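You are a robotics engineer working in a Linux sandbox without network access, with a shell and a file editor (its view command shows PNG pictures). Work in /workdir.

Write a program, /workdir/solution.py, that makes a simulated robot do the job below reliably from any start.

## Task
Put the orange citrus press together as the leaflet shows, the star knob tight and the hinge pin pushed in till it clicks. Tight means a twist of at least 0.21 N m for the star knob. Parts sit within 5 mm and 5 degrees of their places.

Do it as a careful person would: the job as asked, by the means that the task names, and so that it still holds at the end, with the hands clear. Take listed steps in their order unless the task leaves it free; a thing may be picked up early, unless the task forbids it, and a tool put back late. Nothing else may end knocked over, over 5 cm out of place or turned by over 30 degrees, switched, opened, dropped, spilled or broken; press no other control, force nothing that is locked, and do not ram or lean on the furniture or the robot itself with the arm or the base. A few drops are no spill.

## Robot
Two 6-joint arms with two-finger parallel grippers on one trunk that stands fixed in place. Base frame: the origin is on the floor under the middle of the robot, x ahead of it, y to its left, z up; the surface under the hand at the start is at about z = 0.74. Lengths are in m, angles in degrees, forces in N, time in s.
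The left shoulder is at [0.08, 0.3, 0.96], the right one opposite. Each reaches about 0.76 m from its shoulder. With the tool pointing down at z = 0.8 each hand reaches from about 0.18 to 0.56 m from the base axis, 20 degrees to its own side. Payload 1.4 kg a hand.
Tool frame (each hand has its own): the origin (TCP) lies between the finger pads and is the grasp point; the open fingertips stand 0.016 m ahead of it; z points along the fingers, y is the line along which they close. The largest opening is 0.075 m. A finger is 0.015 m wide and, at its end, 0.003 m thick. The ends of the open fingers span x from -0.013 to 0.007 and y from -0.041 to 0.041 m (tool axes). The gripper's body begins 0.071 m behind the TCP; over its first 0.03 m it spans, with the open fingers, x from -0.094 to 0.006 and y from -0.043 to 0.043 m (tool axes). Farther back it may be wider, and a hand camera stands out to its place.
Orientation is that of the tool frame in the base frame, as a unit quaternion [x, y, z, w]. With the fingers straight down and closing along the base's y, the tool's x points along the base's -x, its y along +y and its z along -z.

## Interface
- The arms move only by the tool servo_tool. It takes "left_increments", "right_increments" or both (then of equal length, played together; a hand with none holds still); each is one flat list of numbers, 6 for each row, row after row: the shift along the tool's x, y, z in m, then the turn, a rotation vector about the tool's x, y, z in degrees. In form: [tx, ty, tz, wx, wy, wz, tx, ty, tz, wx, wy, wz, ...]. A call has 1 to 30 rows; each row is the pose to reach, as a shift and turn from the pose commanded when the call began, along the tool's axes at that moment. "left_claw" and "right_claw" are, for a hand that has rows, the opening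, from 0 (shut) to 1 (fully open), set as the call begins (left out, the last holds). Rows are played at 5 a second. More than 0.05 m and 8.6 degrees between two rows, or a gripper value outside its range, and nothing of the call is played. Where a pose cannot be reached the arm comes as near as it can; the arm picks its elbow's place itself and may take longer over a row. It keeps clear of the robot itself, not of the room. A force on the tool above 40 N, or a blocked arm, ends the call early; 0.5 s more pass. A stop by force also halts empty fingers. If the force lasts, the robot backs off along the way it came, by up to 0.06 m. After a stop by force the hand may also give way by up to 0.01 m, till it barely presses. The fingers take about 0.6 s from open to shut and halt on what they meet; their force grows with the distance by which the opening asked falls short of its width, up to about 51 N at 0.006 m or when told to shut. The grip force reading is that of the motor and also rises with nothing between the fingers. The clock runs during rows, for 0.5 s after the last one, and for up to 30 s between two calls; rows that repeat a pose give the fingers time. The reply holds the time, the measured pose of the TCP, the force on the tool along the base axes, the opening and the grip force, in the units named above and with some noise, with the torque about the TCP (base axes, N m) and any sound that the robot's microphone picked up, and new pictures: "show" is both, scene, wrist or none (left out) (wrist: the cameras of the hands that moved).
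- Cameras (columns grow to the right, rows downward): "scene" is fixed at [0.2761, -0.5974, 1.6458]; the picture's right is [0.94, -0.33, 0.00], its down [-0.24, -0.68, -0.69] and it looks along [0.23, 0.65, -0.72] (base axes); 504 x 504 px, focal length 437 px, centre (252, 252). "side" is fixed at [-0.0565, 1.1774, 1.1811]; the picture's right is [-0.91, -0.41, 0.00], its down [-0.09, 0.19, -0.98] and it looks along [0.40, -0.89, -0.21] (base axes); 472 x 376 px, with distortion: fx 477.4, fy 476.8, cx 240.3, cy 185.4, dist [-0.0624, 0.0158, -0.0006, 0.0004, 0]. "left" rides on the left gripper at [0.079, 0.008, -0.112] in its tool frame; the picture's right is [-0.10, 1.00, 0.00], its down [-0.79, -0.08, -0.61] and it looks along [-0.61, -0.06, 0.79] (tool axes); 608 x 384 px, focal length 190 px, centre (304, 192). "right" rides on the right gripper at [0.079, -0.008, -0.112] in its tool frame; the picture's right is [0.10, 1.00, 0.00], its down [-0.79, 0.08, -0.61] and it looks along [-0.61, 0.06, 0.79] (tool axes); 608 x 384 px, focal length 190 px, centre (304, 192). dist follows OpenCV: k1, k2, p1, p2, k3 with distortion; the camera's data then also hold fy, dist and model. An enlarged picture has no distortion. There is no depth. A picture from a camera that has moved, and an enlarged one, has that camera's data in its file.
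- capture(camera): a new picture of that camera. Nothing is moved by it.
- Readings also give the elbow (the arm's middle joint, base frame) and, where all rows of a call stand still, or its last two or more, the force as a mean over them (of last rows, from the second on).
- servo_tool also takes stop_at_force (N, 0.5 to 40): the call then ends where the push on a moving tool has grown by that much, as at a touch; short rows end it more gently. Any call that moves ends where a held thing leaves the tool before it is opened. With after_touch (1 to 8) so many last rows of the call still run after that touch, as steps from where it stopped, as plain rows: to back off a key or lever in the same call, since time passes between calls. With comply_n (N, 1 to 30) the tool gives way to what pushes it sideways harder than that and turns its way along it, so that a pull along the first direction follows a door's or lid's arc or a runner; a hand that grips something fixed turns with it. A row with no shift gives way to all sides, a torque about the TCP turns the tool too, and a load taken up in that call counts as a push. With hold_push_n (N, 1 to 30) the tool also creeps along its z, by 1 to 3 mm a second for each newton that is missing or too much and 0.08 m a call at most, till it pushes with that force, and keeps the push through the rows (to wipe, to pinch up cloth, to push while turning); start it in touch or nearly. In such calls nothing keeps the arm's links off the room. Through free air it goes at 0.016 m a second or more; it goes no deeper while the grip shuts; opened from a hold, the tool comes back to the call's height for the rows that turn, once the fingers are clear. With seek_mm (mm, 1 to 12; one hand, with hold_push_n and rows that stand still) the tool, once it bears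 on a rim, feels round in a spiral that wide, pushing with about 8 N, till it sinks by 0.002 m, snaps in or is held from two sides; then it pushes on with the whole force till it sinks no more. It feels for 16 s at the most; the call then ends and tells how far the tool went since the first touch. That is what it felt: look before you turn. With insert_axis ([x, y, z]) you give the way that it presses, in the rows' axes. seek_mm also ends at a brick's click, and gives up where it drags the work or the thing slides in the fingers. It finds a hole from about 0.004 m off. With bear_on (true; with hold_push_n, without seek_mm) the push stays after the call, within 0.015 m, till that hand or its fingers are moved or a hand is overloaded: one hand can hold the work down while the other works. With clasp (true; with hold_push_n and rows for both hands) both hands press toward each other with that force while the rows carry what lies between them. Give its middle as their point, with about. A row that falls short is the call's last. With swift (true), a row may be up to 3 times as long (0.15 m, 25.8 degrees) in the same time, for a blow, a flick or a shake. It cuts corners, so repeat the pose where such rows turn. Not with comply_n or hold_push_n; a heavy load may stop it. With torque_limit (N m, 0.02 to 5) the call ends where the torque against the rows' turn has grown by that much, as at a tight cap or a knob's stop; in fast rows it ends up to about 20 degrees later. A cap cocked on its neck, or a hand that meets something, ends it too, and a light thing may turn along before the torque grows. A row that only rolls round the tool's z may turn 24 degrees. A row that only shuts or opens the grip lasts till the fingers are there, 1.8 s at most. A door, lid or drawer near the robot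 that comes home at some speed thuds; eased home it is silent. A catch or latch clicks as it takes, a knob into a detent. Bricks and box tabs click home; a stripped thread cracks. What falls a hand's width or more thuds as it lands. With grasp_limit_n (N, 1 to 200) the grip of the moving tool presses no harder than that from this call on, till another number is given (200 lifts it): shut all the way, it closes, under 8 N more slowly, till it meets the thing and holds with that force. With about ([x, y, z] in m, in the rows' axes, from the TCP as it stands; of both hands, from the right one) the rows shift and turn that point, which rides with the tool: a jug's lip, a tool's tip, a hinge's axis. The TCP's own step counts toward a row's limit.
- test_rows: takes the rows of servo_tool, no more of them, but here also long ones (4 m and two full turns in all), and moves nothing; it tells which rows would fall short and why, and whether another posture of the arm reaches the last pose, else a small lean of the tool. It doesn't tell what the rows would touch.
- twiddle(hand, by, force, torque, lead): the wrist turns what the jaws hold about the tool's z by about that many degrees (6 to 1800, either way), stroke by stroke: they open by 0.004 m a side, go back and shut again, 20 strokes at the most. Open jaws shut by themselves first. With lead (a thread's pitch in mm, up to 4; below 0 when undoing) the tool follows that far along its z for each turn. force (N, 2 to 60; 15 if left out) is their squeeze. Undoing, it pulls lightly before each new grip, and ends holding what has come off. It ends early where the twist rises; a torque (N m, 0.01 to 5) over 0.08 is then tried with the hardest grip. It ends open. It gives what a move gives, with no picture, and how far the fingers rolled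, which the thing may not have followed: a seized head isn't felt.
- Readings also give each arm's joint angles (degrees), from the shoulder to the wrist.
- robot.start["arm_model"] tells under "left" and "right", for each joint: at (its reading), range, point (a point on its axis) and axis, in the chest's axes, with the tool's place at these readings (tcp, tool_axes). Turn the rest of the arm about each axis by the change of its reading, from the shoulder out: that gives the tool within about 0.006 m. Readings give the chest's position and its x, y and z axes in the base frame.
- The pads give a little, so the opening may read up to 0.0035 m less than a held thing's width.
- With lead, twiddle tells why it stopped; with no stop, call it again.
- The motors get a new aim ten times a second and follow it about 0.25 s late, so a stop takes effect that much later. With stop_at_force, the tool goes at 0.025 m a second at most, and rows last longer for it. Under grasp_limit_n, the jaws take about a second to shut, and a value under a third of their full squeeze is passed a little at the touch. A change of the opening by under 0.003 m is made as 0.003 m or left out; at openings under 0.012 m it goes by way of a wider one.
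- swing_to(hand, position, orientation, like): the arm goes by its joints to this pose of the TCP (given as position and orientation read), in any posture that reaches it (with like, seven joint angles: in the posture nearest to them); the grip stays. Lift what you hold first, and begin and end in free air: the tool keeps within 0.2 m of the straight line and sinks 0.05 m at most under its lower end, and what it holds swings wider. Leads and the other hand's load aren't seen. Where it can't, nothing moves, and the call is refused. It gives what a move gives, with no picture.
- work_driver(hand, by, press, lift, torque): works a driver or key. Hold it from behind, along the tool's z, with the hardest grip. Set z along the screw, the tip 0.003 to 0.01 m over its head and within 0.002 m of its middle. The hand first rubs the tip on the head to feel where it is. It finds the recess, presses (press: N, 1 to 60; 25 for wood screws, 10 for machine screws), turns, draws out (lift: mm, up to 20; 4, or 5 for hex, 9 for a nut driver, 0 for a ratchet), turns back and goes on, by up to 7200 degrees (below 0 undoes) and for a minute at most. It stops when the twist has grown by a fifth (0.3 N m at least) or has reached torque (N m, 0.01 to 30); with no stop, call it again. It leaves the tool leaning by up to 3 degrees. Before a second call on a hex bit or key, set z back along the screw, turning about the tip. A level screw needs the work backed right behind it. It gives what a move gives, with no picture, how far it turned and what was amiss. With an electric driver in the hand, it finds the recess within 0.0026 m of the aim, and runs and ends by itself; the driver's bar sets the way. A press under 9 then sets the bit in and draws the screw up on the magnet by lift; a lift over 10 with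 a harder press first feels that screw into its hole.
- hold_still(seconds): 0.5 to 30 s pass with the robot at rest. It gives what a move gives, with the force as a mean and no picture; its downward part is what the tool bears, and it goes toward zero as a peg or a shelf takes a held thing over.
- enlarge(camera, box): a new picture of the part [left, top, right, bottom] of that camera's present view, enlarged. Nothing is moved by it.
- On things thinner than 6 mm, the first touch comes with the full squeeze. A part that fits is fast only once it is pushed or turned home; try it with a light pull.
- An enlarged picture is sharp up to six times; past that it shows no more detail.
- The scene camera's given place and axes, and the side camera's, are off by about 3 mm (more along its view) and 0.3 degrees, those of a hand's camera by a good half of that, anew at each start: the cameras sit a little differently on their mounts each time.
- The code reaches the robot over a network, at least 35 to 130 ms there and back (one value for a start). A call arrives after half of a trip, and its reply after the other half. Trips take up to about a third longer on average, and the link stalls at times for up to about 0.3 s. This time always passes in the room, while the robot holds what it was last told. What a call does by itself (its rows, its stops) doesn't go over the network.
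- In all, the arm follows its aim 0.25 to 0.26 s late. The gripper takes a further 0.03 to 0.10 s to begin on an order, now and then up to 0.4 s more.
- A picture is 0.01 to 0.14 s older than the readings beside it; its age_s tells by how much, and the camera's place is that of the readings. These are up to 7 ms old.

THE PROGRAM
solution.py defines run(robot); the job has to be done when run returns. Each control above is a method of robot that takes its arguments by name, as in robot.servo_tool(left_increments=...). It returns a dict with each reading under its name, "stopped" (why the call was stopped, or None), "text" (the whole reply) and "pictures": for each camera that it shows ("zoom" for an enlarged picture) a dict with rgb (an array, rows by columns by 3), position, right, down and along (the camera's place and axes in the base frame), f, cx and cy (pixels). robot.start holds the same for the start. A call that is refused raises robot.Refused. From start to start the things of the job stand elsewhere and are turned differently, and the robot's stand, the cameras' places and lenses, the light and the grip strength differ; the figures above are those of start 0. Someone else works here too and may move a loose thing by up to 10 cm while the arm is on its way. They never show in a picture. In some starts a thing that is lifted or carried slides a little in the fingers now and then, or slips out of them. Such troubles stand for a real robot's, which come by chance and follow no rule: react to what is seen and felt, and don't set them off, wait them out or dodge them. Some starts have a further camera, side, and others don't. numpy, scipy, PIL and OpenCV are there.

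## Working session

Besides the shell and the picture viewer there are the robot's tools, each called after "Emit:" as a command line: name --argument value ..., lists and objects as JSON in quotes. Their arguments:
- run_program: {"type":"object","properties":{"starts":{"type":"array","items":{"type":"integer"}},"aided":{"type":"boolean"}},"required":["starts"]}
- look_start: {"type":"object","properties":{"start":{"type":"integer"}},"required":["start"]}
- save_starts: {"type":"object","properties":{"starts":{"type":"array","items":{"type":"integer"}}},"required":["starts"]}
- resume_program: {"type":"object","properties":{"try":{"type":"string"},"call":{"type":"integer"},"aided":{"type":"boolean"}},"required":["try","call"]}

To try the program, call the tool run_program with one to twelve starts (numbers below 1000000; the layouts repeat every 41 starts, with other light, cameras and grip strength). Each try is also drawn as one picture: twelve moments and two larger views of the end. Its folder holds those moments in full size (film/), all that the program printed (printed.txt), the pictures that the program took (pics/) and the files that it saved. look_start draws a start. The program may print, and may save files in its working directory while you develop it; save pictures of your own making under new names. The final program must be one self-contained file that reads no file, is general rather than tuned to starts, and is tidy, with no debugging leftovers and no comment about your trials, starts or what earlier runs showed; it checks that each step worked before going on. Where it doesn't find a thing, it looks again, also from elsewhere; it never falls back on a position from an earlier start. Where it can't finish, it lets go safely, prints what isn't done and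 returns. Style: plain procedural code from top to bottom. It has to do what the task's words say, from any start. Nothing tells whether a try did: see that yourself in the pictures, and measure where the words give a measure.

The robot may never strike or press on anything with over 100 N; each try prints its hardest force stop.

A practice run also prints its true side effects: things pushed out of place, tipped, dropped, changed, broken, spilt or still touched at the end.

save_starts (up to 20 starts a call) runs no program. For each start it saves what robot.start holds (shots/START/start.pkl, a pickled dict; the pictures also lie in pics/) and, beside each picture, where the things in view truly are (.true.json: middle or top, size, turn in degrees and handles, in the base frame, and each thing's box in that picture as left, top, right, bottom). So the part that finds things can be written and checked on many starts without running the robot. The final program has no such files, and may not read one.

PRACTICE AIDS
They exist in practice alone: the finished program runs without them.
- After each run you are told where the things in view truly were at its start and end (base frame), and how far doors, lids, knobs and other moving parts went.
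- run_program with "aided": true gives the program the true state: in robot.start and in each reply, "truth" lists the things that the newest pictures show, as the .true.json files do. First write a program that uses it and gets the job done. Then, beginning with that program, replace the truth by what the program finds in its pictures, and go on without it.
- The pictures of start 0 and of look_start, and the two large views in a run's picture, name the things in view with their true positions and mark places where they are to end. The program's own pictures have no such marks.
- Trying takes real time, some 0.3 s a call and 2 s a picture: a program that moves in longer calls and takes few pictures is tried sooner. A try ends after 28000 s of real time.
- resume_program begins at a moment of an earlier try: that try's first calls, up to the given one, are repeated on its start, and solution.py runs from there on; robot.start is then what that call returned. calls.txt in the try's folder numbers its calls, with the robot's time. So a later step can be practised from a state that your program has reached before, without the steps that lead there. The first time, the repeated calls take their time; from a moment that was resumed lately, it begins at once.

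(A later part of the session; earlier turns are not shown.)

```bash
cd /workdir && sed -n 330,402p src/j_steps.py; cat src/y_debug.py
```

```text
def bring(hand, name, turned):
    """Brings a held part, turned in that way, to the mouth of its fit."""
    travel(hand, tool_for(name, turned, ENTRY[name] + 0.006))
    if ENTRY[name] - MOUTH[name] > 0.01:
        line_up(hand, name, turned, ENTRY[name])
    glide(hand, tool_for(name, turned, MOUTH[name] + 0.004), 0.2, stop_at_force=12)
    line_up(hand, name, turned, MOUTH[name] + 0.003)


def through_mouth(hand, name, turned, radius):
    """Puts a held part a little way into its fit, straight or swaying by that radius. Tells whether it went in."""
    if radius:
        wiggle_in(hand, name, turned, MOUTH[name] + 0.002, MOUTH[name] - 0.0075, radius)
    else:
        glide(hand, tool_for(name, turned, MOUTH[name] - 0.009), 0.08, stop_at_force=14)
    look_at_fit(hand, name)
    return in_fit(name)


def lower(hand, name, turned):
    """Pushes a held part on through its fit. Tells whether it got to its place."""
    for _ in range(3 if name == 'ring' else 1):
        glide(hand, tool_for(name, turned, -0.001), 0.12, stop_at_force=14)
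        look_at_fit(hand, name)
        if off_place(name)[0] < 0.004:
            return True
    return False


def push_through(hand, name, turned):
    """Pushes the held pin on through the lever's eye. Tells whether its tip got to the far ear.

    The push is brisk and short, since a lasting one of that force would tip the stand."""
    for beyond in (0.005, 0.007, 0.008):
        if off_place(name)[0] > 0.021:
            settle(hand, tool_for(name, turned, 0.03), 0.001, 2)
            look_at_fit(hand, name)
        home = moved(where(hand), -off_place(name)[0] * way_out(name))
        servo(hand, [reading_for(hand, moved(home, out * way_out(name))) for out in (-beyond, 0.013, 0.013, 0.013)])
        relax(hand)
        doubt(hand, FLEX)
        look_at_fit(hand, name)
        log('   tap', 1000 * off_place(name)[0])
        if off_place(name)[0] < LOOSE[name] + 0.002:
            break
    return is_through()


def slide_in(hand, name, turned):
    """Brings a held part through the mouth of its fit into its place.

    The ring arm is never drawn back up the column, since it would jam there and lift the stand."""
    push_on = push_through if name == 'pin' else lower
    for radius in (0.0018 * (name in ('funnel', 'lever')), 0.0025, 0.003, 0.002):
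        if through_mouth(hand, name, turned, radius) and (push_on(hand, name, turned) or name == 'ring'):
            return
        relax(hand)
        glide(hand, moved(where(hand), (MOUTH[name] + 0.004 - off_place(name)[0]) * way_out(name)), 0.2)
        line_up(hand, name, turned, MOUTH[name] + 0.003)
    raise Trouble('the ' + TITLE[name] + ' does not go in')


def leave(hand, name):
    """Lets go of a part in the press and looks at how it sits."""
    let_go(hand)
    turned = min(SYMMETRY[name], key=lambda turned: gap(place_of(name) @ turned, where(name))[1])
    out = off_place(name)[0] * (name in LOOSE or off_place(name)[0] > 0.005)
    believe(name, inv(where('stand')) @ moved(place_of(name) @ turned, out * way_out(name)), spread(0.001, 1.5), 'stand')
    glide(hand, where(hand) @ stand_off(name))
    for slack in (spread(0.004, 6), spread(0.01, 20)):
        if look_in_press(hand, name, slack) and is_seated(name):


# ================================================================ debug only
import time, pickle, traceback, copy, os
np.set_printoptions(precision=1, suppress=True, linewidth=220)
LOGF = open('log.txt', 'w', buffering=1)
DBG = dict(n=0, calls=0, truth={}, last=None)
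TN = dict(ring='ring arm', head='fork head', lever='press lever', pin='hinge pin', knob='star knob', cone='reamer cone', funnel='juice funnel', stand='citrus press stand', board='parts board')
def log(*a): print(*a, file=LOGF)
def _centre(n):
    V = MESH[n]['V']; lo = V.min(0)
    if n in ('stand', 'cone'): lo[2] = 0
    return (V.max(0) + lo) / 2
def _err(n):
    t = DBG['truth'].get(TN.get(n))
    if t is None or not known(n): return ''
    return 'err %s' % (1000 * (apply(where(n), _centre(n)) - t['centre']))
def _state(): return copy.deepcopy({k: v for k, v in world.items() if k not in ('robot', 'reply')} | dict(reply={k: v for k, v in world['reply'].items() if k not in ('pictures', 'truth')}))
class _Spy:
    def __init__(s, robot):
        s.robot, s.start, s.Refused = robot, robot.start, robot.Refused
        s.got(robot.start)
    def got(s, reply):
        tr = reply.get('truth'); DBG['t'] = reply.get('time_s', DBG.get('t', 0))
        if DBG['t'] > 1500: raise SystemError('time')
        if tr: DBG['truth'].update({t['name']: t for t in tr})
        for k in reply:
            if k not in DBG.setdefault('keys', set(reply)) and k not in ('pictures', 'truth') and not any(w in k for w in ('joints allow', 'mean force', 'times; it has', 'enlarged', 'fingers rolled', 'strokes', 'stops so far', 'stopped in row')): log('   EXTRA', k, reply[k])
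        return reply
    def __getattr__(s, name):
        def call(**k):
            DBG['calls'] += 1
            return s.got(getattr(s.robot, name)(**k))
        return call
_begin = begin
def begin(robot): _begin(_Spy(robot))
_servo = servo
def servo(hand, readings, width=None, onward=False, **options):
    r = _servo(hand, readings, width, onward, **options)
    D = world['reading'][hand]; B = readings[-1]
    log('  #%d s %s n%d %s%s%s off %s %.1f F%s w%.1f %s' % (DBG['calls'], hand[0], len(readings), 'on ' * onward, '' if width is None else 'w=%.0f ' % (1000 * width), ' '.join(map(str, options.values())),
        1000 * (D - B)[:3, 3], gap(D, B)[1], np.round(r[hand + '_wrist_force']).astype(int), 1000 * opening(hand), r['stopped'] or ''))
    return r
_enlarged = enlarged
def enlarged(camera, box):
    v = _enlarged(camera, box); v['id'] = DBG['calls']
    cv2.imwrite('v%03d.jpg' % v['id'], v['rgb'][..., ::-1], [1, 97])
    return v
_best_fit = best_fit
def best_fit(view, name, slack=0.0):
    t = time.process_time(); DBG['n'] += 1
    with open('fits.pkl', 'ab') as f: pickle.dump((DBG['n'], {k: view[k] for k in ('f', 'centre', 'size', 'camera', 'frame', 'id')}, name, slack, _state()), f)
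    fit = _best_fit(view, name, slack); fit['n'] = DBG['n']; fit['T_'] = fit['T']
    log('  m%d #%d %s %s%s %s sc%.2f ev%.0f su%.0f co%.2f len%.0f d%s%s %.1fs' % (DBG['n'], view['id'], view['frame'][0], name, '~' * int(np.ndim(slack) > 0), 'ok' if convincing(fit) else 'NO', fit['score'], fit['evidence'], fit['surprise'], fit['colour'], 1000 * fit['length'], 1000 * fit['offset'][:3], np.degrees(fit['offset'][3:]), time.process_time() - t))
    return fit
_learn = learn
def learn(name, fit):
    _learn(name, fit)
    log('    learn m%d %s %s' % (fit['n'], _err(name), 'off %.1f %.1f %.1f' % tuple(np.array(off_place(name)) * (1000, 1000, 1)) if name in MATE and known(MATE[name]) and known('stand') and np.linalg.norm((where(name) - place_of(name))[:3, 3]) < 0.13 else ''))
def _traced(name):
    f = globals()[name]
    def g(*a, **k):
        short = [x if isinstance(x, str) else ('lean%.0f w%.0f' % (np.degrees(np.arccos(-x['T'][2, 2])), 1000 * x['width']) if isinstance(x, dict) and 'T' in x else '%.4g' % x if isinstance(x, float) else '.') for x in a]
        log('%s(%s) #%d' % (name, ' '.join(short), DBG['calls'])); t = time.process_time()
        if name == 'next_step':
            with open('steps.pkl', 'ab') as h: pickle.dump((DBG['calls'], _state()), h)
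        r = f(*a, **k)
        if name.startswith(('choose', 'find')) and time.process_time() - t > 3: log('   cpu %.1fs' % (time.process_time() - t))
        return r
    globals()[name] = g
for _n in 'look_below sits_right push_through tighten start_thread next_step take put_down put_aside move_stand line_up bring slide_in wiggle_in leave find survey screw_down click_pin recover find_in_hand give_up_holding'.split():
    if _n in globals(): _traced(_n)
_run = run
def run(robot):
    t = time.time()
    try: _run(robot)
    except SystemError as e: log('STOP', e)
    except Exception:
        log(traceback.format_exc()); print(traceback.format_exc()[-200:])
    log('END calls', DBG['calls'], 'sim %.0fs' % DBG['t'], 'fast', sorted(world['fast']), 'real %.0fs cpu %.0fs' % (time.time() - t, time.process_time()), 'fitted', [n for n in PARTS if world['on'].get(n) == 'stand'])
```

```bash
cd /workdir && cat src/e_world.py src/f_look.py
```

```text
# ---------------------------------------------------------------- what is believed, and how firmly
# One Kalman filter holds the arms' joint errors, what else sets each hand off its reading, the cameras' mounts
# and the parts. Each pose is kept in the frame of what carries it: the room (None), a hand or the stand.

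HANDS = ('left', 'right')
UNKNOWNS = [hand + what for hand in HANDS for what in (' joints', '', ' camera')] + ['scene camera', 'board', *PARTS]
SLOT = {name: slice(6 * k, 6 * k + 6) for k, name in enumerate(UNKNOWNS)}
world = {}


class Trouble(Exception):
    """Something went otherwise than planned; the step is to be begun again."""


def spread(metres, degrees):
    return np.diag(np.concatenate([np.broadcast_to(metres, 3), np.radians(np.broadcast_to(degrees, 3))]) ** 2)


def in_axes_of(T, covariance):
    R = np.kron(np.eye(2), T[:3, :3])
    return R.T @ covariance @ R


FLEX = spread(0.0014, 0.3)


def believe(name, value, covariance, on=None):
    P = world['P']
    P[SLOT[name]], P[:, SLOT[name]] = 0, 0
    P[SLOT[name], SLOT[name]] = covariance
    world['value'][name], world['on'][name] = value, on


def doubt(name, covariance):
    world['P'][SLOT[name], SLOT[name]] += covariance


def forget(name):
    world['value'].pop(name, None)
    world['on'].pop(name, None)


def known(name):
    return name in world['value'] and (world['on'][name] != 'stand' or known('stand'))


def in_press(name):
    return name == 'stand' or world['on'].get(name) == 'stand'


def loose_parts():
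    return [name for name in PARTS[1:] if known(name) and world['on'][name] is None]


def where(name, value=None):
    """The pose of a hand, camera or part in the base frame."""
    value = value or world['value']
    if name is None:
        return np.eye(4)
    if name in HANDS:
        return arm_pose(name, world['joints'][name] + np.degrees(value[name + ' joints'])) @ value[name]
    return where(world['on'][name], value) @ value[name]


def bearers(name):
    if name is None:
        return []
    return [name, name + ' joints'] if name in HANDS else [name] + bearers(world['on'][name])


def changed(name, value, x):
    return value + x if name.endswith('joints') else nudge(value, x)


def relation(frame, name):
    """The pose of a thing in a frame, and how it changes with each unknown."""
    T = inv(where(frame)) @ where(name)
    H = np.zeros((6, len(world['P'])))
    for key in set(bearers(frame)) ^ set(bearers(name)):
        for k, x in enumerate(1e-4 * np.eye(6)):
            value = {**world['value'], key: changed(key, world['value'][key], x)}
            H[:, SLOT[key].start + k] = offset_of(T, inv(where(frame, value)) @ where(name, value)) / 1e-4
    return T, H


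def absorb(H, S, offset, information):
    """Takes in that a relation, expected with covariance S, turned out to lie at this offset."""
    gain = np.linalg.solve(S, H @ world['P']).T
    x = gain @ offset
    P = world['P'] - gain @ (S - np.linalg.inv(np.linalg.inv(S) + information)) @ gain.T
    world['P'] = (P + P.T) / 2
    for name, value in world['value'].items():
        world['value'][name] = changed(name, value, x[SLOT[name]])


def insist(name, point, height, within):
    """Takes in that a point of a part is at this height."""
    T, H = relation(None, name)
    S = H @ world['P'] @ H.T
    g = np.concatenate([T[2, :3], np.cross(point, T[2, :3])])
    absorb(H, S, S @ g * (height - apply(T, point)[2]) / (g @ S @ g + within ** 2), np.outer(g, g) / within ** 2)


def relabel(name, turned):
    """Describes a part by another of the poses that look the same."""
    R = np.kron(np.eye(2), turned[:3, :3])
    world['value'][name] = world['value'][name] @ turned
    world['P'][SLOT[name]] = R.T @ world['P'][SLOT[name]]
    world['P'][:, SLOT[name]] = world['P'][:, SLOT[name]] @ R


def note_reading(hand, reading):
    """Takes in where a hand reads. The farther its arm went, the less is known of its flex."""
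    q = arm_joints(hand, reading)[0]
    went = np.linalg.norm(q - world['joints'].get(hand, q))
    world['reading'][hand], world['joints'][hand] = reading, q
    if went > 0.3:
        kept = np.exp(-went / 150)
        world['value'][hand] = blend(np.eye(4), world['value'][hand], kept)
        world['P'][SLOT[hand]] *= kept
        world['P'][:, SLOT[hand]] *= kept
        doubt(hand, (1 - kept ** 2) * FLEX)


def note(reply):
    world['reply'] = reply
    for hand in HANDS:
        note_reading(hand, pose(Rotation.from_quat(reply[hand + '_orientation']).as_matrix(), reply[hand + '_position']))
    return reply


def reading_for(hand, T):
    """The reading at which the hand truly is at T."""
    q = arm_joints(hand, T @ inv(world['value'][hand]))[0]
    return arm_pose(hand, q - np.degrees(world['value'][hand + ' joints']))


def opening(hand):
    return world['reply'][hand + '_gripper_width']


def place_of(name):
    """Where a part belongs now, in the base frame."""
    return where(MATE[name]) @ inv(PLACE[MATE[name]]) @ PLACE[name]


def way_out(name):
    return -where('head')[:3, 1] if name == 'pin' else where('stand')[:3, 2]


def held_by(hand):
    return next((name for name in PARTS if world['on'].get(name) == hand), None)


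def begin(robot):
    world.clear()
    world.update(robot=robot, P=np.zeros((6 * len(UNKNOWNS),) * 2), value={}, on={}, reading={}, joints={}, lens={},
                 aim={}, heard=0, fast=set(), drags=0, troubles=0, troubled=False, tried=[], far=AREA[1, 0])
    note(robot.start)
    world['aim'].update(world['reading'])
    for camera in ('scene',) + HANDS:
        view = as_view(robot.start['pictures'][camera])
        world['lens'][camera] = {key: view[key] for key in ('f', 'centre', 'size')}
        if camera == 'scene':
            believe('scene camera', view['camera'], spread((0.002, 0.002, 0.005), 0.25))
        else:
            believe(camera + ' joints', np.zeros(6), np.eye(6) * np.radians(1.3) ** 2)
            believe(camera, np.eye(4), FLEX)
            world['lens'][camera]['mount'] = mount = inv(world['reading'][camera]) @ view['camera']
            believe(camera + ' camera', mount, spread(0.0011, 0.13), camera)


# ---------------------------------------------------------------- looking at things

def photograph(camera, points, margin=0.01):
    """An enlarged picture that takes in these points of the base frame, or None if they are out of view."""
    lens = world['lens'][camera]
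    P = apply(inv(where(camera + ' camera')), points)
    P = P[P[:, 2] > 0.03]
    if not len(P):
        return None
    uv, pad = project(lens, P), margin * lens['f'] / P[:, 2:]
    low, high = np.maximum((uv - pad).min(0), 0), np.minimum((uv + pad).max(0), lens['size'])
    if (high - low < 4).any():
        return None
    half = lens['size'] * np.clip(((high - low) / lens['size']).max(), 1 / 6, 1) / 2
    middle = np.clip((low + high) / 2, half, lens['size'] - half)
    box = [int(round(v)) for v in (*(middle - half), *(middle + half))]
    return enlarged(camera, box)


def enlarged(camera, box):
    view = as_view(world['robot'].enlarge(camera=camera, box=box)['pictures']['zoom'])
    view['frame'] = camera + ' camera'
    if camera in HANDS:
        note_reading(camera, view['camera'] @ inv(world['lens'][camera]['mount']))
    return view


def whole_view(camera):
    return enlarged(camera, [0, 0, *map(int, world['lens'][camera]['size'])])


def arm_links(hand, q):
    """Points along the arm's links, from the shoulder to the gripper's motor, for one or many postures."""
    az, a2, a3, pitch = np.radians([q[..., 0], q[..., 1], q[..., 1] + q[..., 2] - ELBOW_BEND, q[..., 1:4].sum(-1)])
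    flat = np.stack([np.cos(az), np.sin(az), 0 * az], -1)
    points = [SHOULDER[hand] + SHOULDER_OUT * flat]
    for length, a, n in ((UPPER_ARM, a2, 4), (FOREARM, a3, 6), (WRIST_LINK, pitch, 2)):
        for _ in range(n):
            points.append(points[-1] + length / n * (np.sin(a)[..., None] * flat + np.cos(a)[..., None] * UP))
    return np.stack(points, -2)


def arm_bodies(hand):
    """An arm as meshes with their poses, for what it hides."""
    links = arm_links(hand, world['joints'][hand])[[0, 4, 10, 12]]
    solids = []
    for a, b in zip(links, links[1:]):
        along = Rotation.align_vectors([b - a], [UP])[0].as_matrix()
        length = 1000 * np.linalg.norm(b - a)
        solids.append(lathe([(48, -30), (48, length + 30)], HIDING, place=pose(along, a), n=6))
    return [(gripper_mesh(opening(hand)), where(hand)), (mesh(*solids), np.eye(4))]


def in_front(view, name):
    """The bodies that may hide a part or lie behind it, with their poses in the camera's frame."""
    to_camera = inv(where(view['frame']))
    bodies = [(MESH[other], where(other)) for other in PARTS if other != name and known(other)] + [(SLAB, np.eye(4))]
    for hand in HANDS:
        bodies += arm_bodies(hand)[:1 if view['frame'].startswith(hand) else 2]
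    own = project(view, apply(to_camera @ where(name), MESH[name]['V']))
    low, high = np.maximum(own.min(0) - 20, 0), np.minimum(own.max(0) + 20, view['size'])
    near = []
    for m, T in bodies:
        uv = project(view, apply(to_camera @ T, m['V']))
        if (uv.max(0) > low).all() and (uv.min(0) < high).all():
            near.append((m, to_camera @ T))
    return near


def colour_match(view, m, T, others):
    """The share of a mesh's visible surface that has its colour in the picture."""
    shape = template(view, m, T, others, patches=60)
    if shape is None:
        return 0.0
    patch = shape['first'] >= 24
    u, v = np.clip(project(view, apply(T, shape['points'][patch])), 0, view['size'] - 1).astype(int).T
    if 'colours' not in view:
        view['colours'] = np.array(colour_maps(view['layers']))
    return view['colours'][shape['first'][patch] - 24, v, u].mean()


def best_fit(view, name, slack=0.0):
    """The best of several fits of a part that may have shifted by the covariance slack.

    Its score is the share of its edges that the picture bears out; its evidence also counts how much of it is
    seen and how far it is from where it was expected."""
    m, others = MESH[name], in_front(view, name)
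    T0, H = relation(view['frame'], name)
    S = H @ world['P'] @ H.T + in_axes_of(T0, spread((0.00015, 0.00015, 0.003 * abs(T0[2, 3])), 0.15)) + slack
    size = np.sqrt(np.diag(S)[:3].max() + np.diag(S)[3:].max() * np.ptp(m['V']) ** 2 / 16)
    starts = [(T0, np.clip(2.5 * size, 0.002, 0.008))]
    if size > 0.0012:
        starts += [(T, min(2 * size, 0.004)) for T in likely_starts(view, m, T0, S, others, 3 if size < 0.004 else 6)]
    fits = []
    for start, reach in starts:
        T, information, score, length = fit_edges(view, m, T0, S, others, reach, start, 250)
        d = offset_of(T0, T)
        fits.append(dict(T=T, H=H, S=S, offset=d, information=information, score=score, length=length,
                         surprise=0.5 * d @ np.linalg.solve(S, d), slack=slack))
    weight = min(np.median([f['length'] for f in fits]), 0.6) / 0.004
    for f in fits:
        f['evidence'] = min(weight, f['length'] / 0.003) * (f['score'] - 0.15) - f['surprise']
    best = max(fits, key=lambda f: f['evidence'])
    best['colour'] = colour_match(view, m, best['T'], others)
    return best


def convincing(fit):
    return fit['score'] > 0.3 and fit['evidence'] > 4 and fit['colour'] > max(0.3, 0.55 - 0.008 * fit['evidence'])


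def learn(name, fit):
    doubt(name, fit['slack'])
    absorb(fit['H'], fit['S'], fit['offset'], fit['information'])


def measure(view, name, unless=None):
    """Fits a part to a picture and learns from it. With unless, the part may have shifted by that covariance."""
    if view is None or not known(name):
        return False
    fit = best_fit(view, name)
    if unless is not None:
        loose = best_fit(view, name, unless)
        if convincing(loose) and (not convincing(fit) or loose['evidence'] > fit['evidence'] + 4):
            fit = loose
    if convincing(fit):
        learn(name, fit)
    return convincing(fit)


def in_sight(view, name):
    """Whether a picture should show so much of a part that it means something if the part is not found there."""
    samples = view and outline(view, MESH[name], inv(where(view['frame'])) @ where(name), in_front(view, name), 100)
    return bool(samples) and samples['length'] @ samples['weight'] > 0.065


def corners(name):
    return apply(where(name), MESH[name]['shell'])
```

```bash
cd /workdir && cat src/h_plan.py
```

```text
# ---------------------------------------------------------------- room to move

def obstacles(*without):
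    """The surfaces of all parts that are neither held nor named."""
    points = [apply(where(name), SURFACE[name]) for name in PARTS
              if known(name) and name not in without and world['on'][name] not in HANDS]
    return cKDTree(np.vstack(points + [[0, 0, 0]]))


def over_board(points, margin=0.0):
    if not known('board'):
        return np.ones(np.shape(points)[:-1], bool)
    local = apply(inv(where('board')), points)
    return (np.abs(local[..., :2]) < MESH['board']['V'].max(0)[:2] + margin).all(-1)


def floor_at(points):
    return np.where(over_board(points), BOARD_TOP, TABLE)


def slab_gaps(P):
    return np.hypot(np.maximum(P[..., 0] - SLAB_FRONT, 0), np.maximum(np.abs(P[..., 2] - SLAB_MIDDLE) - SLAB_HALF, 0))


def fixed_gaps(P):
    """How far points are from the table, the board and the robot's trunk."""
    posts = np.hypot(np.hypot(P[..., 0] - 0.06, np.abs(P[..., 1]) - 0.3), np.maximum(P[..., 2] - 1.0, 0)) - 0.065
    return np.minimum(P[..., 2] - np.where(over_board(P, 0.004), BOARD_TOP, TABLE), np.minimum(slab_gaps(P), posts))


def clutter_height(P):
    """How high things that are not looked at may stand around the board and the stand's strip of table."""
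    if not known('board') or not known('stand'):
        return np.where(P[..., 0] > 0.2, 0.97, TABLE)
    x, y = P[..., 0], P[..., 1] - where('board')[1, 3]
    height = np.where((y < -0.21) | (y > 0.39), 0.78, TABLE)
    height = np.where((y > 0.48) & (x > 0.2), 0.95, height)
    return np.maximum(height, TABLE + np.minimum(2 * (x - world['far']), 0.3))


def gripper_at(tools, width):
    points, side, margin = GRIPPER
    across = np.reshape(width, (-1, 1, 1)) / 2 * side[:, None] * tools[:, None, :3, 1]
    return carried(tools, points) + across, margin


def gaps(hand, tools, width, tree, load=None, far=0.02, passing=False):
    """For each tool pose, the least gap (up to far) between the arm, with its load, and anything else.

    The fingers keep off unseen clutter only in passing."""
    def least(P, margin, wary):
        near = np.minimum(tree.query(P, distance_upper_bound=far + np.max(margin))[0], fixed_gaps(P))
        return (np.minimum(near, np.where(wary, P[..., 2] - clutter_height(P), far + 1)) - margin).min(1)

    motor = carried(tools, np.array([(-0.044, 0, -0.1), (-0.044, 0, -0.14)]))
    links = np.concatenate([arm_links(hand, arm_joints(hand, tools)[0])[:, 4:], motor], 1)
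    found = np.minimum(least(*gripper_at(tools, width), passing | (GRIPPER[1] == 0)), least(links, 0.048, True))
    if load is not None:
        found = np.minimum(found, least(carried(tools, load), 0.001, passing))
    return np.minimum(found, far)


def room(hand, tools):
    """Degrees left to the nearest joint limit, allowing for the joints' errors."""
    q = arm_joints(hand, tools)[0]
    return np.minimum(arm_joints(hand, tools)[1], joint_room(q - np.degrees(world['value'][hand + ' joints'])))


# ---------------------------------------------------------------- grasps

def pinch(point, width, leans, depths=(2, 5, 8), about=('z', 0), fitting=(), middle=-3.0, cost=0.0):
    """Grasps across a point of a part (mm), closing along its y turned by about, leaning by each of leans.

    A positive lean lowers the hand's camera. The leans in fitting are those at which the part may be fitted."""
    grasps = []
    for lean in leans:
        for depth in depths:
            x = middle + 5 * np.sin(np.radians(lean))
            T = shift(*np.array(point) / 1000) @ turn(*about) @ turn('y', 180 - lean) @ shift(-x / 1000, 0, -depth / 1000)
            grasps.append(dict(T=T, width=width / 1000, fits=lean in fitting,
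                               cost=cost + 0.06 * depth + 0.5 * (wrap(lean, 180) / 60) ** 2))
    return grasps


def straddle(frame, width, leans, low, top, fitting=(), cost=0.0):
    """Grasps of a wall that runs along a frame's x: the fingers reach down to low (mm), centred below its top."""
    grasps = []
    for lean in leans:
        P = GRIPPER[0][GRIPPER[1] == 1] @ rot('y', 180 - lean).T
        rise = low / 1000 - P[:, 2].min()
        x = P[P[:, 2] + rise < top / 1000, 0]
        grasps.append(dict(T=frame @ shift(-(x.min() + x.max()) / 2, 0, rise) @ turn('y', 180 - lean),
                           width=width / 1000, fits=lean in fitting, cost=cost + 0.4 + 0.5 * (lean / 60) ** 2))
    return grasps


def grasps_of(name):
    """The grasps of a part in which the open fingers are clear of it."""
    every, some, flipped = range(-180, 180, 15), range(-60, 61, 10), ('z', 180)
    if name == 'stand':
        grasps = [g for k in range(4)
                  for g in pinch((0, 0, 180), 19.6, range(-30, 51, 10), (2,), ('z', 90 * k), cost=3.0 * (k % 2))]
    elif name == 'ring':
        grasps = (pinch((29, 0, 21.5), 13.6, (0,), (8,), fitting=(0,)) + pinch((30, 0, 21.5), 13.6, (4,), (8,), fitting=(4,))
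                  + pinch((-2, 0, 20), 33, every, (2, 8)) + pinch((-2, 0, 20), 33, every, (2, 8), flipped))
        for a in range(-135, 136, 45):
            for side in (90, -90):
                wall = shift(0.085) @ turn('z', a) @ shift(0.044) @ turn('z', side)
                grasps += straddle(wall, 11, some, 2.5, 11.6, range(31) if abs(a) == 90 else (), 0.3)
    elif name == 'funnel':
        leans = range(-40, 71, 5)
        grasps = [g for side in (0.0445, -0.0445) for g in straddle(shift(0, side), 5, leans, 38, 50, leans)]
        grasps += pinch((0, 0, 4.5), 31.2, range(90, 271, 15), (6, 10), cost=0.3)
    elif name == 'cone':
        grasps = straddle(np.eye(4), 49, range(-45, 61, 5), 4.8, 14, range(-30, 51))
        for about in (('z', 0), flipped):
            grasps += [dict(g, T=turn('x', 90) @ g['T']) for g in pinch((0, 1.5, 37), 1.5, some, (11,), about, cost=0.5)]
    elif name == 'head':
        grasps = (pinch((-1, 0, 21), 33, range(-180, 180, 10), (2, 6), fitting=(0, 10, 20, 30))
                  + pinch((-1, 0, 21), 33, every, (2, 6), flipped))
        for side in (90, -90):
            grasps += pinch((-1, 0, 18), 36, every, (2, 6), ('x', side), cost=0.2)
    elif name == 'knob':
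        grasps = pinch((0, 0, 15), 30, (0,), (4,), fitting=(0,), middle=0.0, cost=-0.2)
        for a in (0, 30):
            grasps += pinch((0, 0, 15), 30 + 1.5 * (a > 0), range(-180, 180, 10), (4, 8, 12), ('z', a), cost=0.1 * (a > 0))
        grasps += straddle(shift(0, 0, 0.023) @ turn('z', 30) @ turn('y', 180), 31.5, range(-50, 51, 10), 2.5, 12.8)
        for a in (90, -90):
            grasps += pinch((0, 0, 11.5), 23, (0, 20, 40), (4,), ('x', a), cost=0.6)
    elif name == 'lever':
        grasps = pinch((75, 0, 0), 11.2, range(-90, 91, 10), (4,), fitting=(0, 10, 20))
        for about in (('z', 0), flipped):
            grasps += pinch((108, 0, 0), 11.2, every, (4,), about, cost=0.2)
        for a in range(0, 360, 15):
            grasps += pinch((144, 0, 0), 21, range(-45, 46, 15), (4, 8), ('x', a), cost=0.6)
        grasps += [dict(g, T=shift(0.144) @ turn('z', 180) @ shift(-0.144) @ g['T']) for g in grasps[-336:]]
    else:
        grasps = (pinch((-14, 0, 0), 22, some, (8.5, 10.5), flipped, (-10, 0))
                  + pinch((-11, 0, 0), 22, range(-90, 91, 10), (8.5, 10.5)))
    tools, widths = np.array([g['T'] for g in grasps]), np.array([open_for(g) for g in grasps])
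    tree, clear = cKDTree(SURFACE[name]), np.ones(len(grasps), bool)
    for width in (widths, widths - 0.008):
        P, margin = gripper_at(tools, width)
        clear &= (tree.query(P, distance_upper_bound=0.02)[0] - margin).min(1) > 0.0017
    return [g for g, ok in zip(grasps, clear) if ok]


def open_for(grasp):
    return min(grasp['width'] + 0.02, 0.075)


def stand_off(name):
    """From a grasp to where the hand waits before it and goes after it."""
    return shift(-0.04, 0, -0.005) if name == 'stand' else shift(0, 0, -0.03 if name == 'knob' else -0.045)


def lookout(hand, name, tool):
    """The pose nearest to this one from which the hand's camera sees a part past the robot's slab."""
    tools = moved([tool] * 9, np.linspace(0, 0.064, 9)[:, None] * (1, 0, 0))
    eyes = (tools @ world['value'][hand + ' camera'])[:, None, None, :3, 3]
    rays = eyes + np.linspace(0, 1, 30)[:, None] * (corners(name)[::3, None] - eyes)
    seen = (slab_gaps(rays).min(-1) > 0.003).mean(-1)
    free = (gaps(hand, tools, 0.06, obstacles()) > 0.003) & (room(hand, tools) > 1)
    return tools[(np.minimum(seen, 0.9) * (free | (np.arange(9) == 0))).argmax()]


# ---------------------------------------------------------------- which hand takes a part, how, and where to

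LIFT = 0.03


def hold_costs(hand, name, poses, grasps, tree, entry=None, least_gap=0.0009, least_room=1.5):
    """For each pose of a part and each grasp: its cost (inf if it can't be done) and the best symmetric turn."""
    turned = SYMMETRY[name][None] @ np.array([g['T'] for g in grasps])[:, None]
    width = np.array([open_for(g) for g in grasps]) - 0.008 * (entry is not None)
    along = LIFT * UP if entry is None else entry

    def stages(k):
        tools = poses[k[0]] @ turned[k[1:]]
        return np.stack([tools, tools @ stand_off(name), moved(tools, along / 2), moved(tools, along)])

    heights = np.einsum('pi,gtij->pgtj', poses[:, 2], turned)
    ok = (heights[..., :3] @ GRIPPER_TIPS.T).min(-1) + heights[..., 3] > TABLE
    ok &= np.array([entry is None or g['fits'] for g in grasps])[:, None]
    strain, cost, k = np.full(ok.shape, np.inf), np.full(ok.shape, np.inf), np.nonzero(ok)
    spare = room(hand, stages(k)).min(0)
    strain[k] = np.where(spare > least_room, 2 * np.exp(-np.abs(spare) / 5) + np.exp(-np.abs(spare) / 30), np.inf)
    # A round part's turns are checked for collisions from the handiest on, as long as one could be better.
    for turns in np.moveaxis(np.argsort(strain, -1)[..., :6], -1, 0):
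        best_yet = cost.min(-1) - 0.15 * (len(poses) > 1)
        left = np.nonzero(np.take_along_axis(strain, turns[..., None], -1)[..., 0] < best_yet)
        for n in range(0, len(left[0]), 400):
            k = tuple(index[n:n + 400] for index in (*left, turns[left]))
            cost[k] = strain[k]
            for stage in range(2 if entry is None else 4):
                gap_left = gaps(hand, stages(k)[stage], width[k[1]], tree, far=0.008)
                touching = np.maximum(0.0009 - gap_left, 0) * 1500 + 3 * (gap_left < 0.0009)
                cost[k] += np.where(gap_left > least_gap, 0.5 * (1 - gap_left / 0.008) ** 2 + touching, np.inf)
                k = tuple(index[gap_left > least_gap] for index in k)
    return cost.min(-1) + [g['cost'] for g in grasps], cost.argmin(-1)


def board_spots(name, rests, count, seed=0):
    """Poses, drawn at random, in which a part would lie wholly on the board."""
    dice, spots = np.random.default_rng(seed), []
    while len(spots) < count:
        at = apply(where('board'), [*np.sin(dice.uniform(-1.4, 1.4, 2)) * (0.135, 0.165), 0])
        T = shift(*at[:2], BOARD_TOP) @ turn('z', dice.uniform(0, 360)) @ rest_pose(name, rests[len(spots) % len(rests)])
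        P = apply(T, MESH[name]['shell'])
        if over_board(P[P[:, 2] < BOARD_TOP + 0.008], -0.004).all():
            spots.append(T)
    return np.array(spots)


def crowds(tree, name, spots):
    """At which of these poses a part would come too near to the points of a tree."""
    return np.isfinite(tree.query(carried(spots, MESH[name]['shell']), distance_upper_bound=0.012)[0]).any(1)


def free_spots(name, rests, count):
    spots = board_spots(name, rests, count)
    return spots[~crowds(obstacles(name), name, spots)]


def release_costs(name, grasps):
    """What it costs to put down a part that is held by one grasp with the hand posed as for another.

    Only the knob may be let go a little aslant; it rights itself."""
    G, width = np.array([g['T'] for g in grasps]), np.array([g['width'] for g in grasps])
    angle = np.degrees(np.arccos(np.clip(G[:, :3, 2] @ G[:, :3, 2].T, -1, 1)))
    alike = (G[:, :3, 1] @ G[:, :3, 1].T > 0.999) & (angle < 21) & (width[:, None] == width) & (name == 'knob')
    return np.where(np.eye(len(G), dtype=bool), 0, np.where(alike, 0.05 + (angle / 25) ** 2, np.inf))


def cheapest_way(name, ignored=(), keep_clear=None):
    """The first carry of the cheapest chain of carries to a part's place, or with keep_clear only out of that room.

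    The chain may take up the room of the ignored parts. Gives None if there is none."""
    grasps, tree = grasps_of(name), obstacles(name, *ignored)
    count, release = len(grasps), release_costs(name, grasps)

    def costs(poses, **options):
        found = [hold_costs(hand, name, poses, grasps, tree, **options) for hand in HANDS]
        return np.hstack([f[0] for f in found]), np.hstack([f[1] for f in found])

    def tool(T, k, turns):
        return T @ SYMMETRY[name][turns[k]] @ grasps[k % count]['T']

    (first,), (first_turns,) = costs(where(name)[None], least_gap=-0.002)
    for tried_name, tried_hand, T in world['tried']:
        if tried_name == name:
            like = [np.exp(-gap(T, g['T'])[1] / 20 - gap(T, g['T'])[0] / 0.03) for g in grasps]
            first.reshape(2, -1)[HANDS.index(tried_hand)] += 0.7 * np.array(like)
    last = costs(place_of(name)[None], entry=ENTRY[name] * way_out(name))[0][0] if keep_clear is None else first + np.inf
    total, k, spot, tools = (first + last).min(), (first + last).argmin(), None, []
    spots, takes, turns, puts = [], [], [], []
    for seed, effort in enumerate((1, 3, 6, 6, 6, 6)):
        if total < (5 if seed < 2 else np.inf) or np.isinf(first).all():
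            break
        upright_only = seed == 0 and tilt_of(where(name)) < 45
        more = board_spots(name, [(0, 0)] if upright_only else STEADY[name], effort * max(80, 30000 // count // len(SYMMETRY[name])), seed)
        more = more[~crowds(tree, name, more) & (keep_clear is None or ~crowds(keep_clear, name, more))]
        for T, take, turned in zip(more, *costs(more)):
            if np.isfinite(take).any():
                take += sum(1.5 * crowds(cKDTree(corners(part)), name, T[None])[0] for part in ignored)
                spots, takes, turns = spots + [T], takes + [take], turns + [turned]
                puts.append((take.reshape(2, 1, -1) + release).min(-1).ravel())
        if not spots:
            continue
        # What is left to do with the part in each grasp, and with the part lying at each spot.
        holding = last
        for _ in range(5):
            lying_there = (takes + holding).min(1) if keep_clear is None else np.zeros(len(spots))
            by_spot = np.array(puts) + lying_there[:, None] + 2
            holding = np.minimum(last, by_spot.min(0))
        if (first + by_spot).min() < total:
            s, k = np.unravel_index((first + by_spot).argmin(), by_spot.shape)
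            put = k - k % count + (takes[s].reshape(2, -1)[k // count] + release[k % count]).argmin()
            tools = [tool(spots[s], j, turns[s]) for j in (put, (takes[s] + holding).argmin())]
            total, spot = (first + by_spot).min(), spots[s] @ SYMMETRY[name][turns[s][put]]
    if np.isinf(total):
        return None
    tools = np.array(tools + [tool(where(name), k, first_turns)])
    taken = gripper_at(np.vstack([tools, tools @ stand_off(name)]), 0.06)[0].reshape(-1, 3)
    way = dict(name=name, hand=HANDS[k // count], grasp=grasps[k % count], turn=first_turns[k], spot=spot, cost=total)
    if spot is not None:
        way['release'] = tools[0] @ inv(way['grasp']['T'])
        taken = np.vstack([taken, apply(spot, SURFACE[name])])
    return dict(way, room=cKDTree(taken))


def level_knob():
    """A knob on its side rests on two of its lobes, which tells more of how it is rolled than a picture does."""
    if 'knob' in loose_parts() and 45 < tilt_of(where('knob')) < 135:
        T = where('knob')
        world['value']['knob'] = T @ turn('z', wrap(np.degrees(np.arctan2(T[2, 1], T[2, 0])) - 30, 60))


def choose_carry(name, keep_clear=None):
    """The next carry toward a part's place: of that part, or else of one that is in its way."""
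    level_knob()
    way = cheapest_way(name, keep_clear=keep_clear)
    if way is None and keep_clear is None:
        others = [part for part in loose_parts() if part != name]
        wanted = cheapest_way(name, others)
        for part in others if wanted else ():
            if way is None and crowds(wanted['room'], part, where(part)[None])[0]:
                way = cheapest_way(part, keep_clear=wanted['room'])
    if way is None:
        forget(name)
        raise Trouble('no hand can take the ' + TITLE[name] + ' and bring it on')
    relabel(way['name'], SYMMETRY[way['name']][way['turn']])
    return way


def holding_costs(hand, name, poses, entry=None):
    """What it costs the hand to bring the part that it holds to each of these poses."""
    grasp = dict(T=inv(world['value'][name]), width=opening(hand), fits=True, cost=0.0)
    return hold_costs(hand, name, poses, [grasp], obstacles(), entry, least_gap=-0.001, least_room=0)[0][:, 0]


def handiest(hand, name, T, entry):
    """Of the poses that look like T, the one to which the hand best brings the part that it holds."""
    poses = T @ SYMMETRY[name]
    tools = poses @ inv(world['value'][name])
    tree, worth = obstacles(), np.inf
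    for stage in (tools, moved(tools, entry), tools @ stand_off(name)):
        clear = gaps(hand, stage, opening(hand) + 0.01, tree, far=0.012)
        worth = np.minimum(worth, np.minimum(room(hand, stage), 30) - 3000 * (0.012 - clear))
    return poses[worth.argmax()]


# ---------------------------------------------------------------- the stand's own place

STAND_MIDDLE = shift(0.058)
STRIP = (0.2, 0.392)  # The free strip of table, along the board's y.


def upright(T):
    """The stand set squarely on the table where the middle of its foot is."""
    return shift(*(T @ STAND_MIDDLE)[:2, 3], TABLE) @ turn('z', yaw_of(T)) @ inv(STAND_MIDDLE)


def stand_path(start, by):
    """Upright poses in which the stand turns by that angle and comes near the robot, keeping to its strip."""
    board, middle = where('board'), (start @ STAND_MIDDLE)[:3, 3]
    front = apply(board, [-0.15, 0.1, 0])[0]
    goal = np.clip(middle[0], *(np.clip(front, (0.25, 0.29), 0.345) + STAND_MIDDLE[0, 3]))
    beside, path = apply(inv(board), middle)[1], [upright(start)]
    for s in np.linspace(0, 1, int(max(abs(goal - middle[0]) / 0.02, abs(by) / 12)) + 3)[1:]:
        turned = turn('z', yaw_of(start) + s * by) @ inv(STAND_MIDDLE)
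        half = (apply(turned, MESH['stand base']['V']) @ board[:3, 1]).max()
        beside += np.clip(max(min(beside, STRIP[1] - half), STRIP[0] + half) - beside, -0.008, 0.008)
        x = middle[0] + s * (goal - middle[0])
        path.append(shift(x, (beside - apply(inv(board), [x, 0, TABLE])[1]) / board[1, 1], TABLE) @ turned)


def stand_carry(start, yaw, grasps):
    """The cheapest way for the left hand to slide the stand to that yaw: its cost, the grasp and the path."""
    best = (np.inf, None, None)
    short = wrap(yaw - yaw_of(start))
    for by in (short, short - np.copysign(360, short)):
        path = stand_path(start, by)
        tools = path[:, None] @ np.array([g['T'] for g in grasps])
        roll = arm_joints('left', tools)[0][..., 5]
        spare = np.minimum(room('left', tools).min(0), room('left', tools[[0, -1]] @ stand_off('stand')).min(0))
        spare -= 1000 * (np.abs(np.diff(roll, axis=0)).max(0) > 90)
        cost = np.where(spare > 2.5, 2 * np.exp(-np.maximum(spare, 0) / 5) + [g['cost'] for g in grasps], np.inf)
        if cost.min() + abs(by) / 200 < best[0]:
            best = (cost.min() + abs(by) / 200, grasps[cost.argmin()], path)
    return best


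def choose_stand_carry():
    """The first carry of the cheapest way to turn the stand's pad away from the robot: its grasp and its path."""
    grasps = grasps_of('stand')
    best = stand_carry(where('stand'), 0, grasps)
    for yaw in range(-165, 181, 15):
        cost, grasp, path = stand_carry(where('stand'), yaw, grasps)
        if grasp:
            cost += 1.5 + min(stand_carry(path[-1], 0, grasps)[0], 10 + abs(yaw) / 10)
        if cost < best[0]:
            best = (cost, grasp, path)
    if not best[1]:
        raise Trouble('the stand is out of reach')
    return best[1:]


def stand_is_handy():
    distance, angle = gap(where('stand') @ STAND_MIDDLE, stand_path(where('stand'), 0)[-1] @ STAND_MIDDLE)
    return distance < 0.014 and abs(yaw_of(where('stand'))) < 20
```

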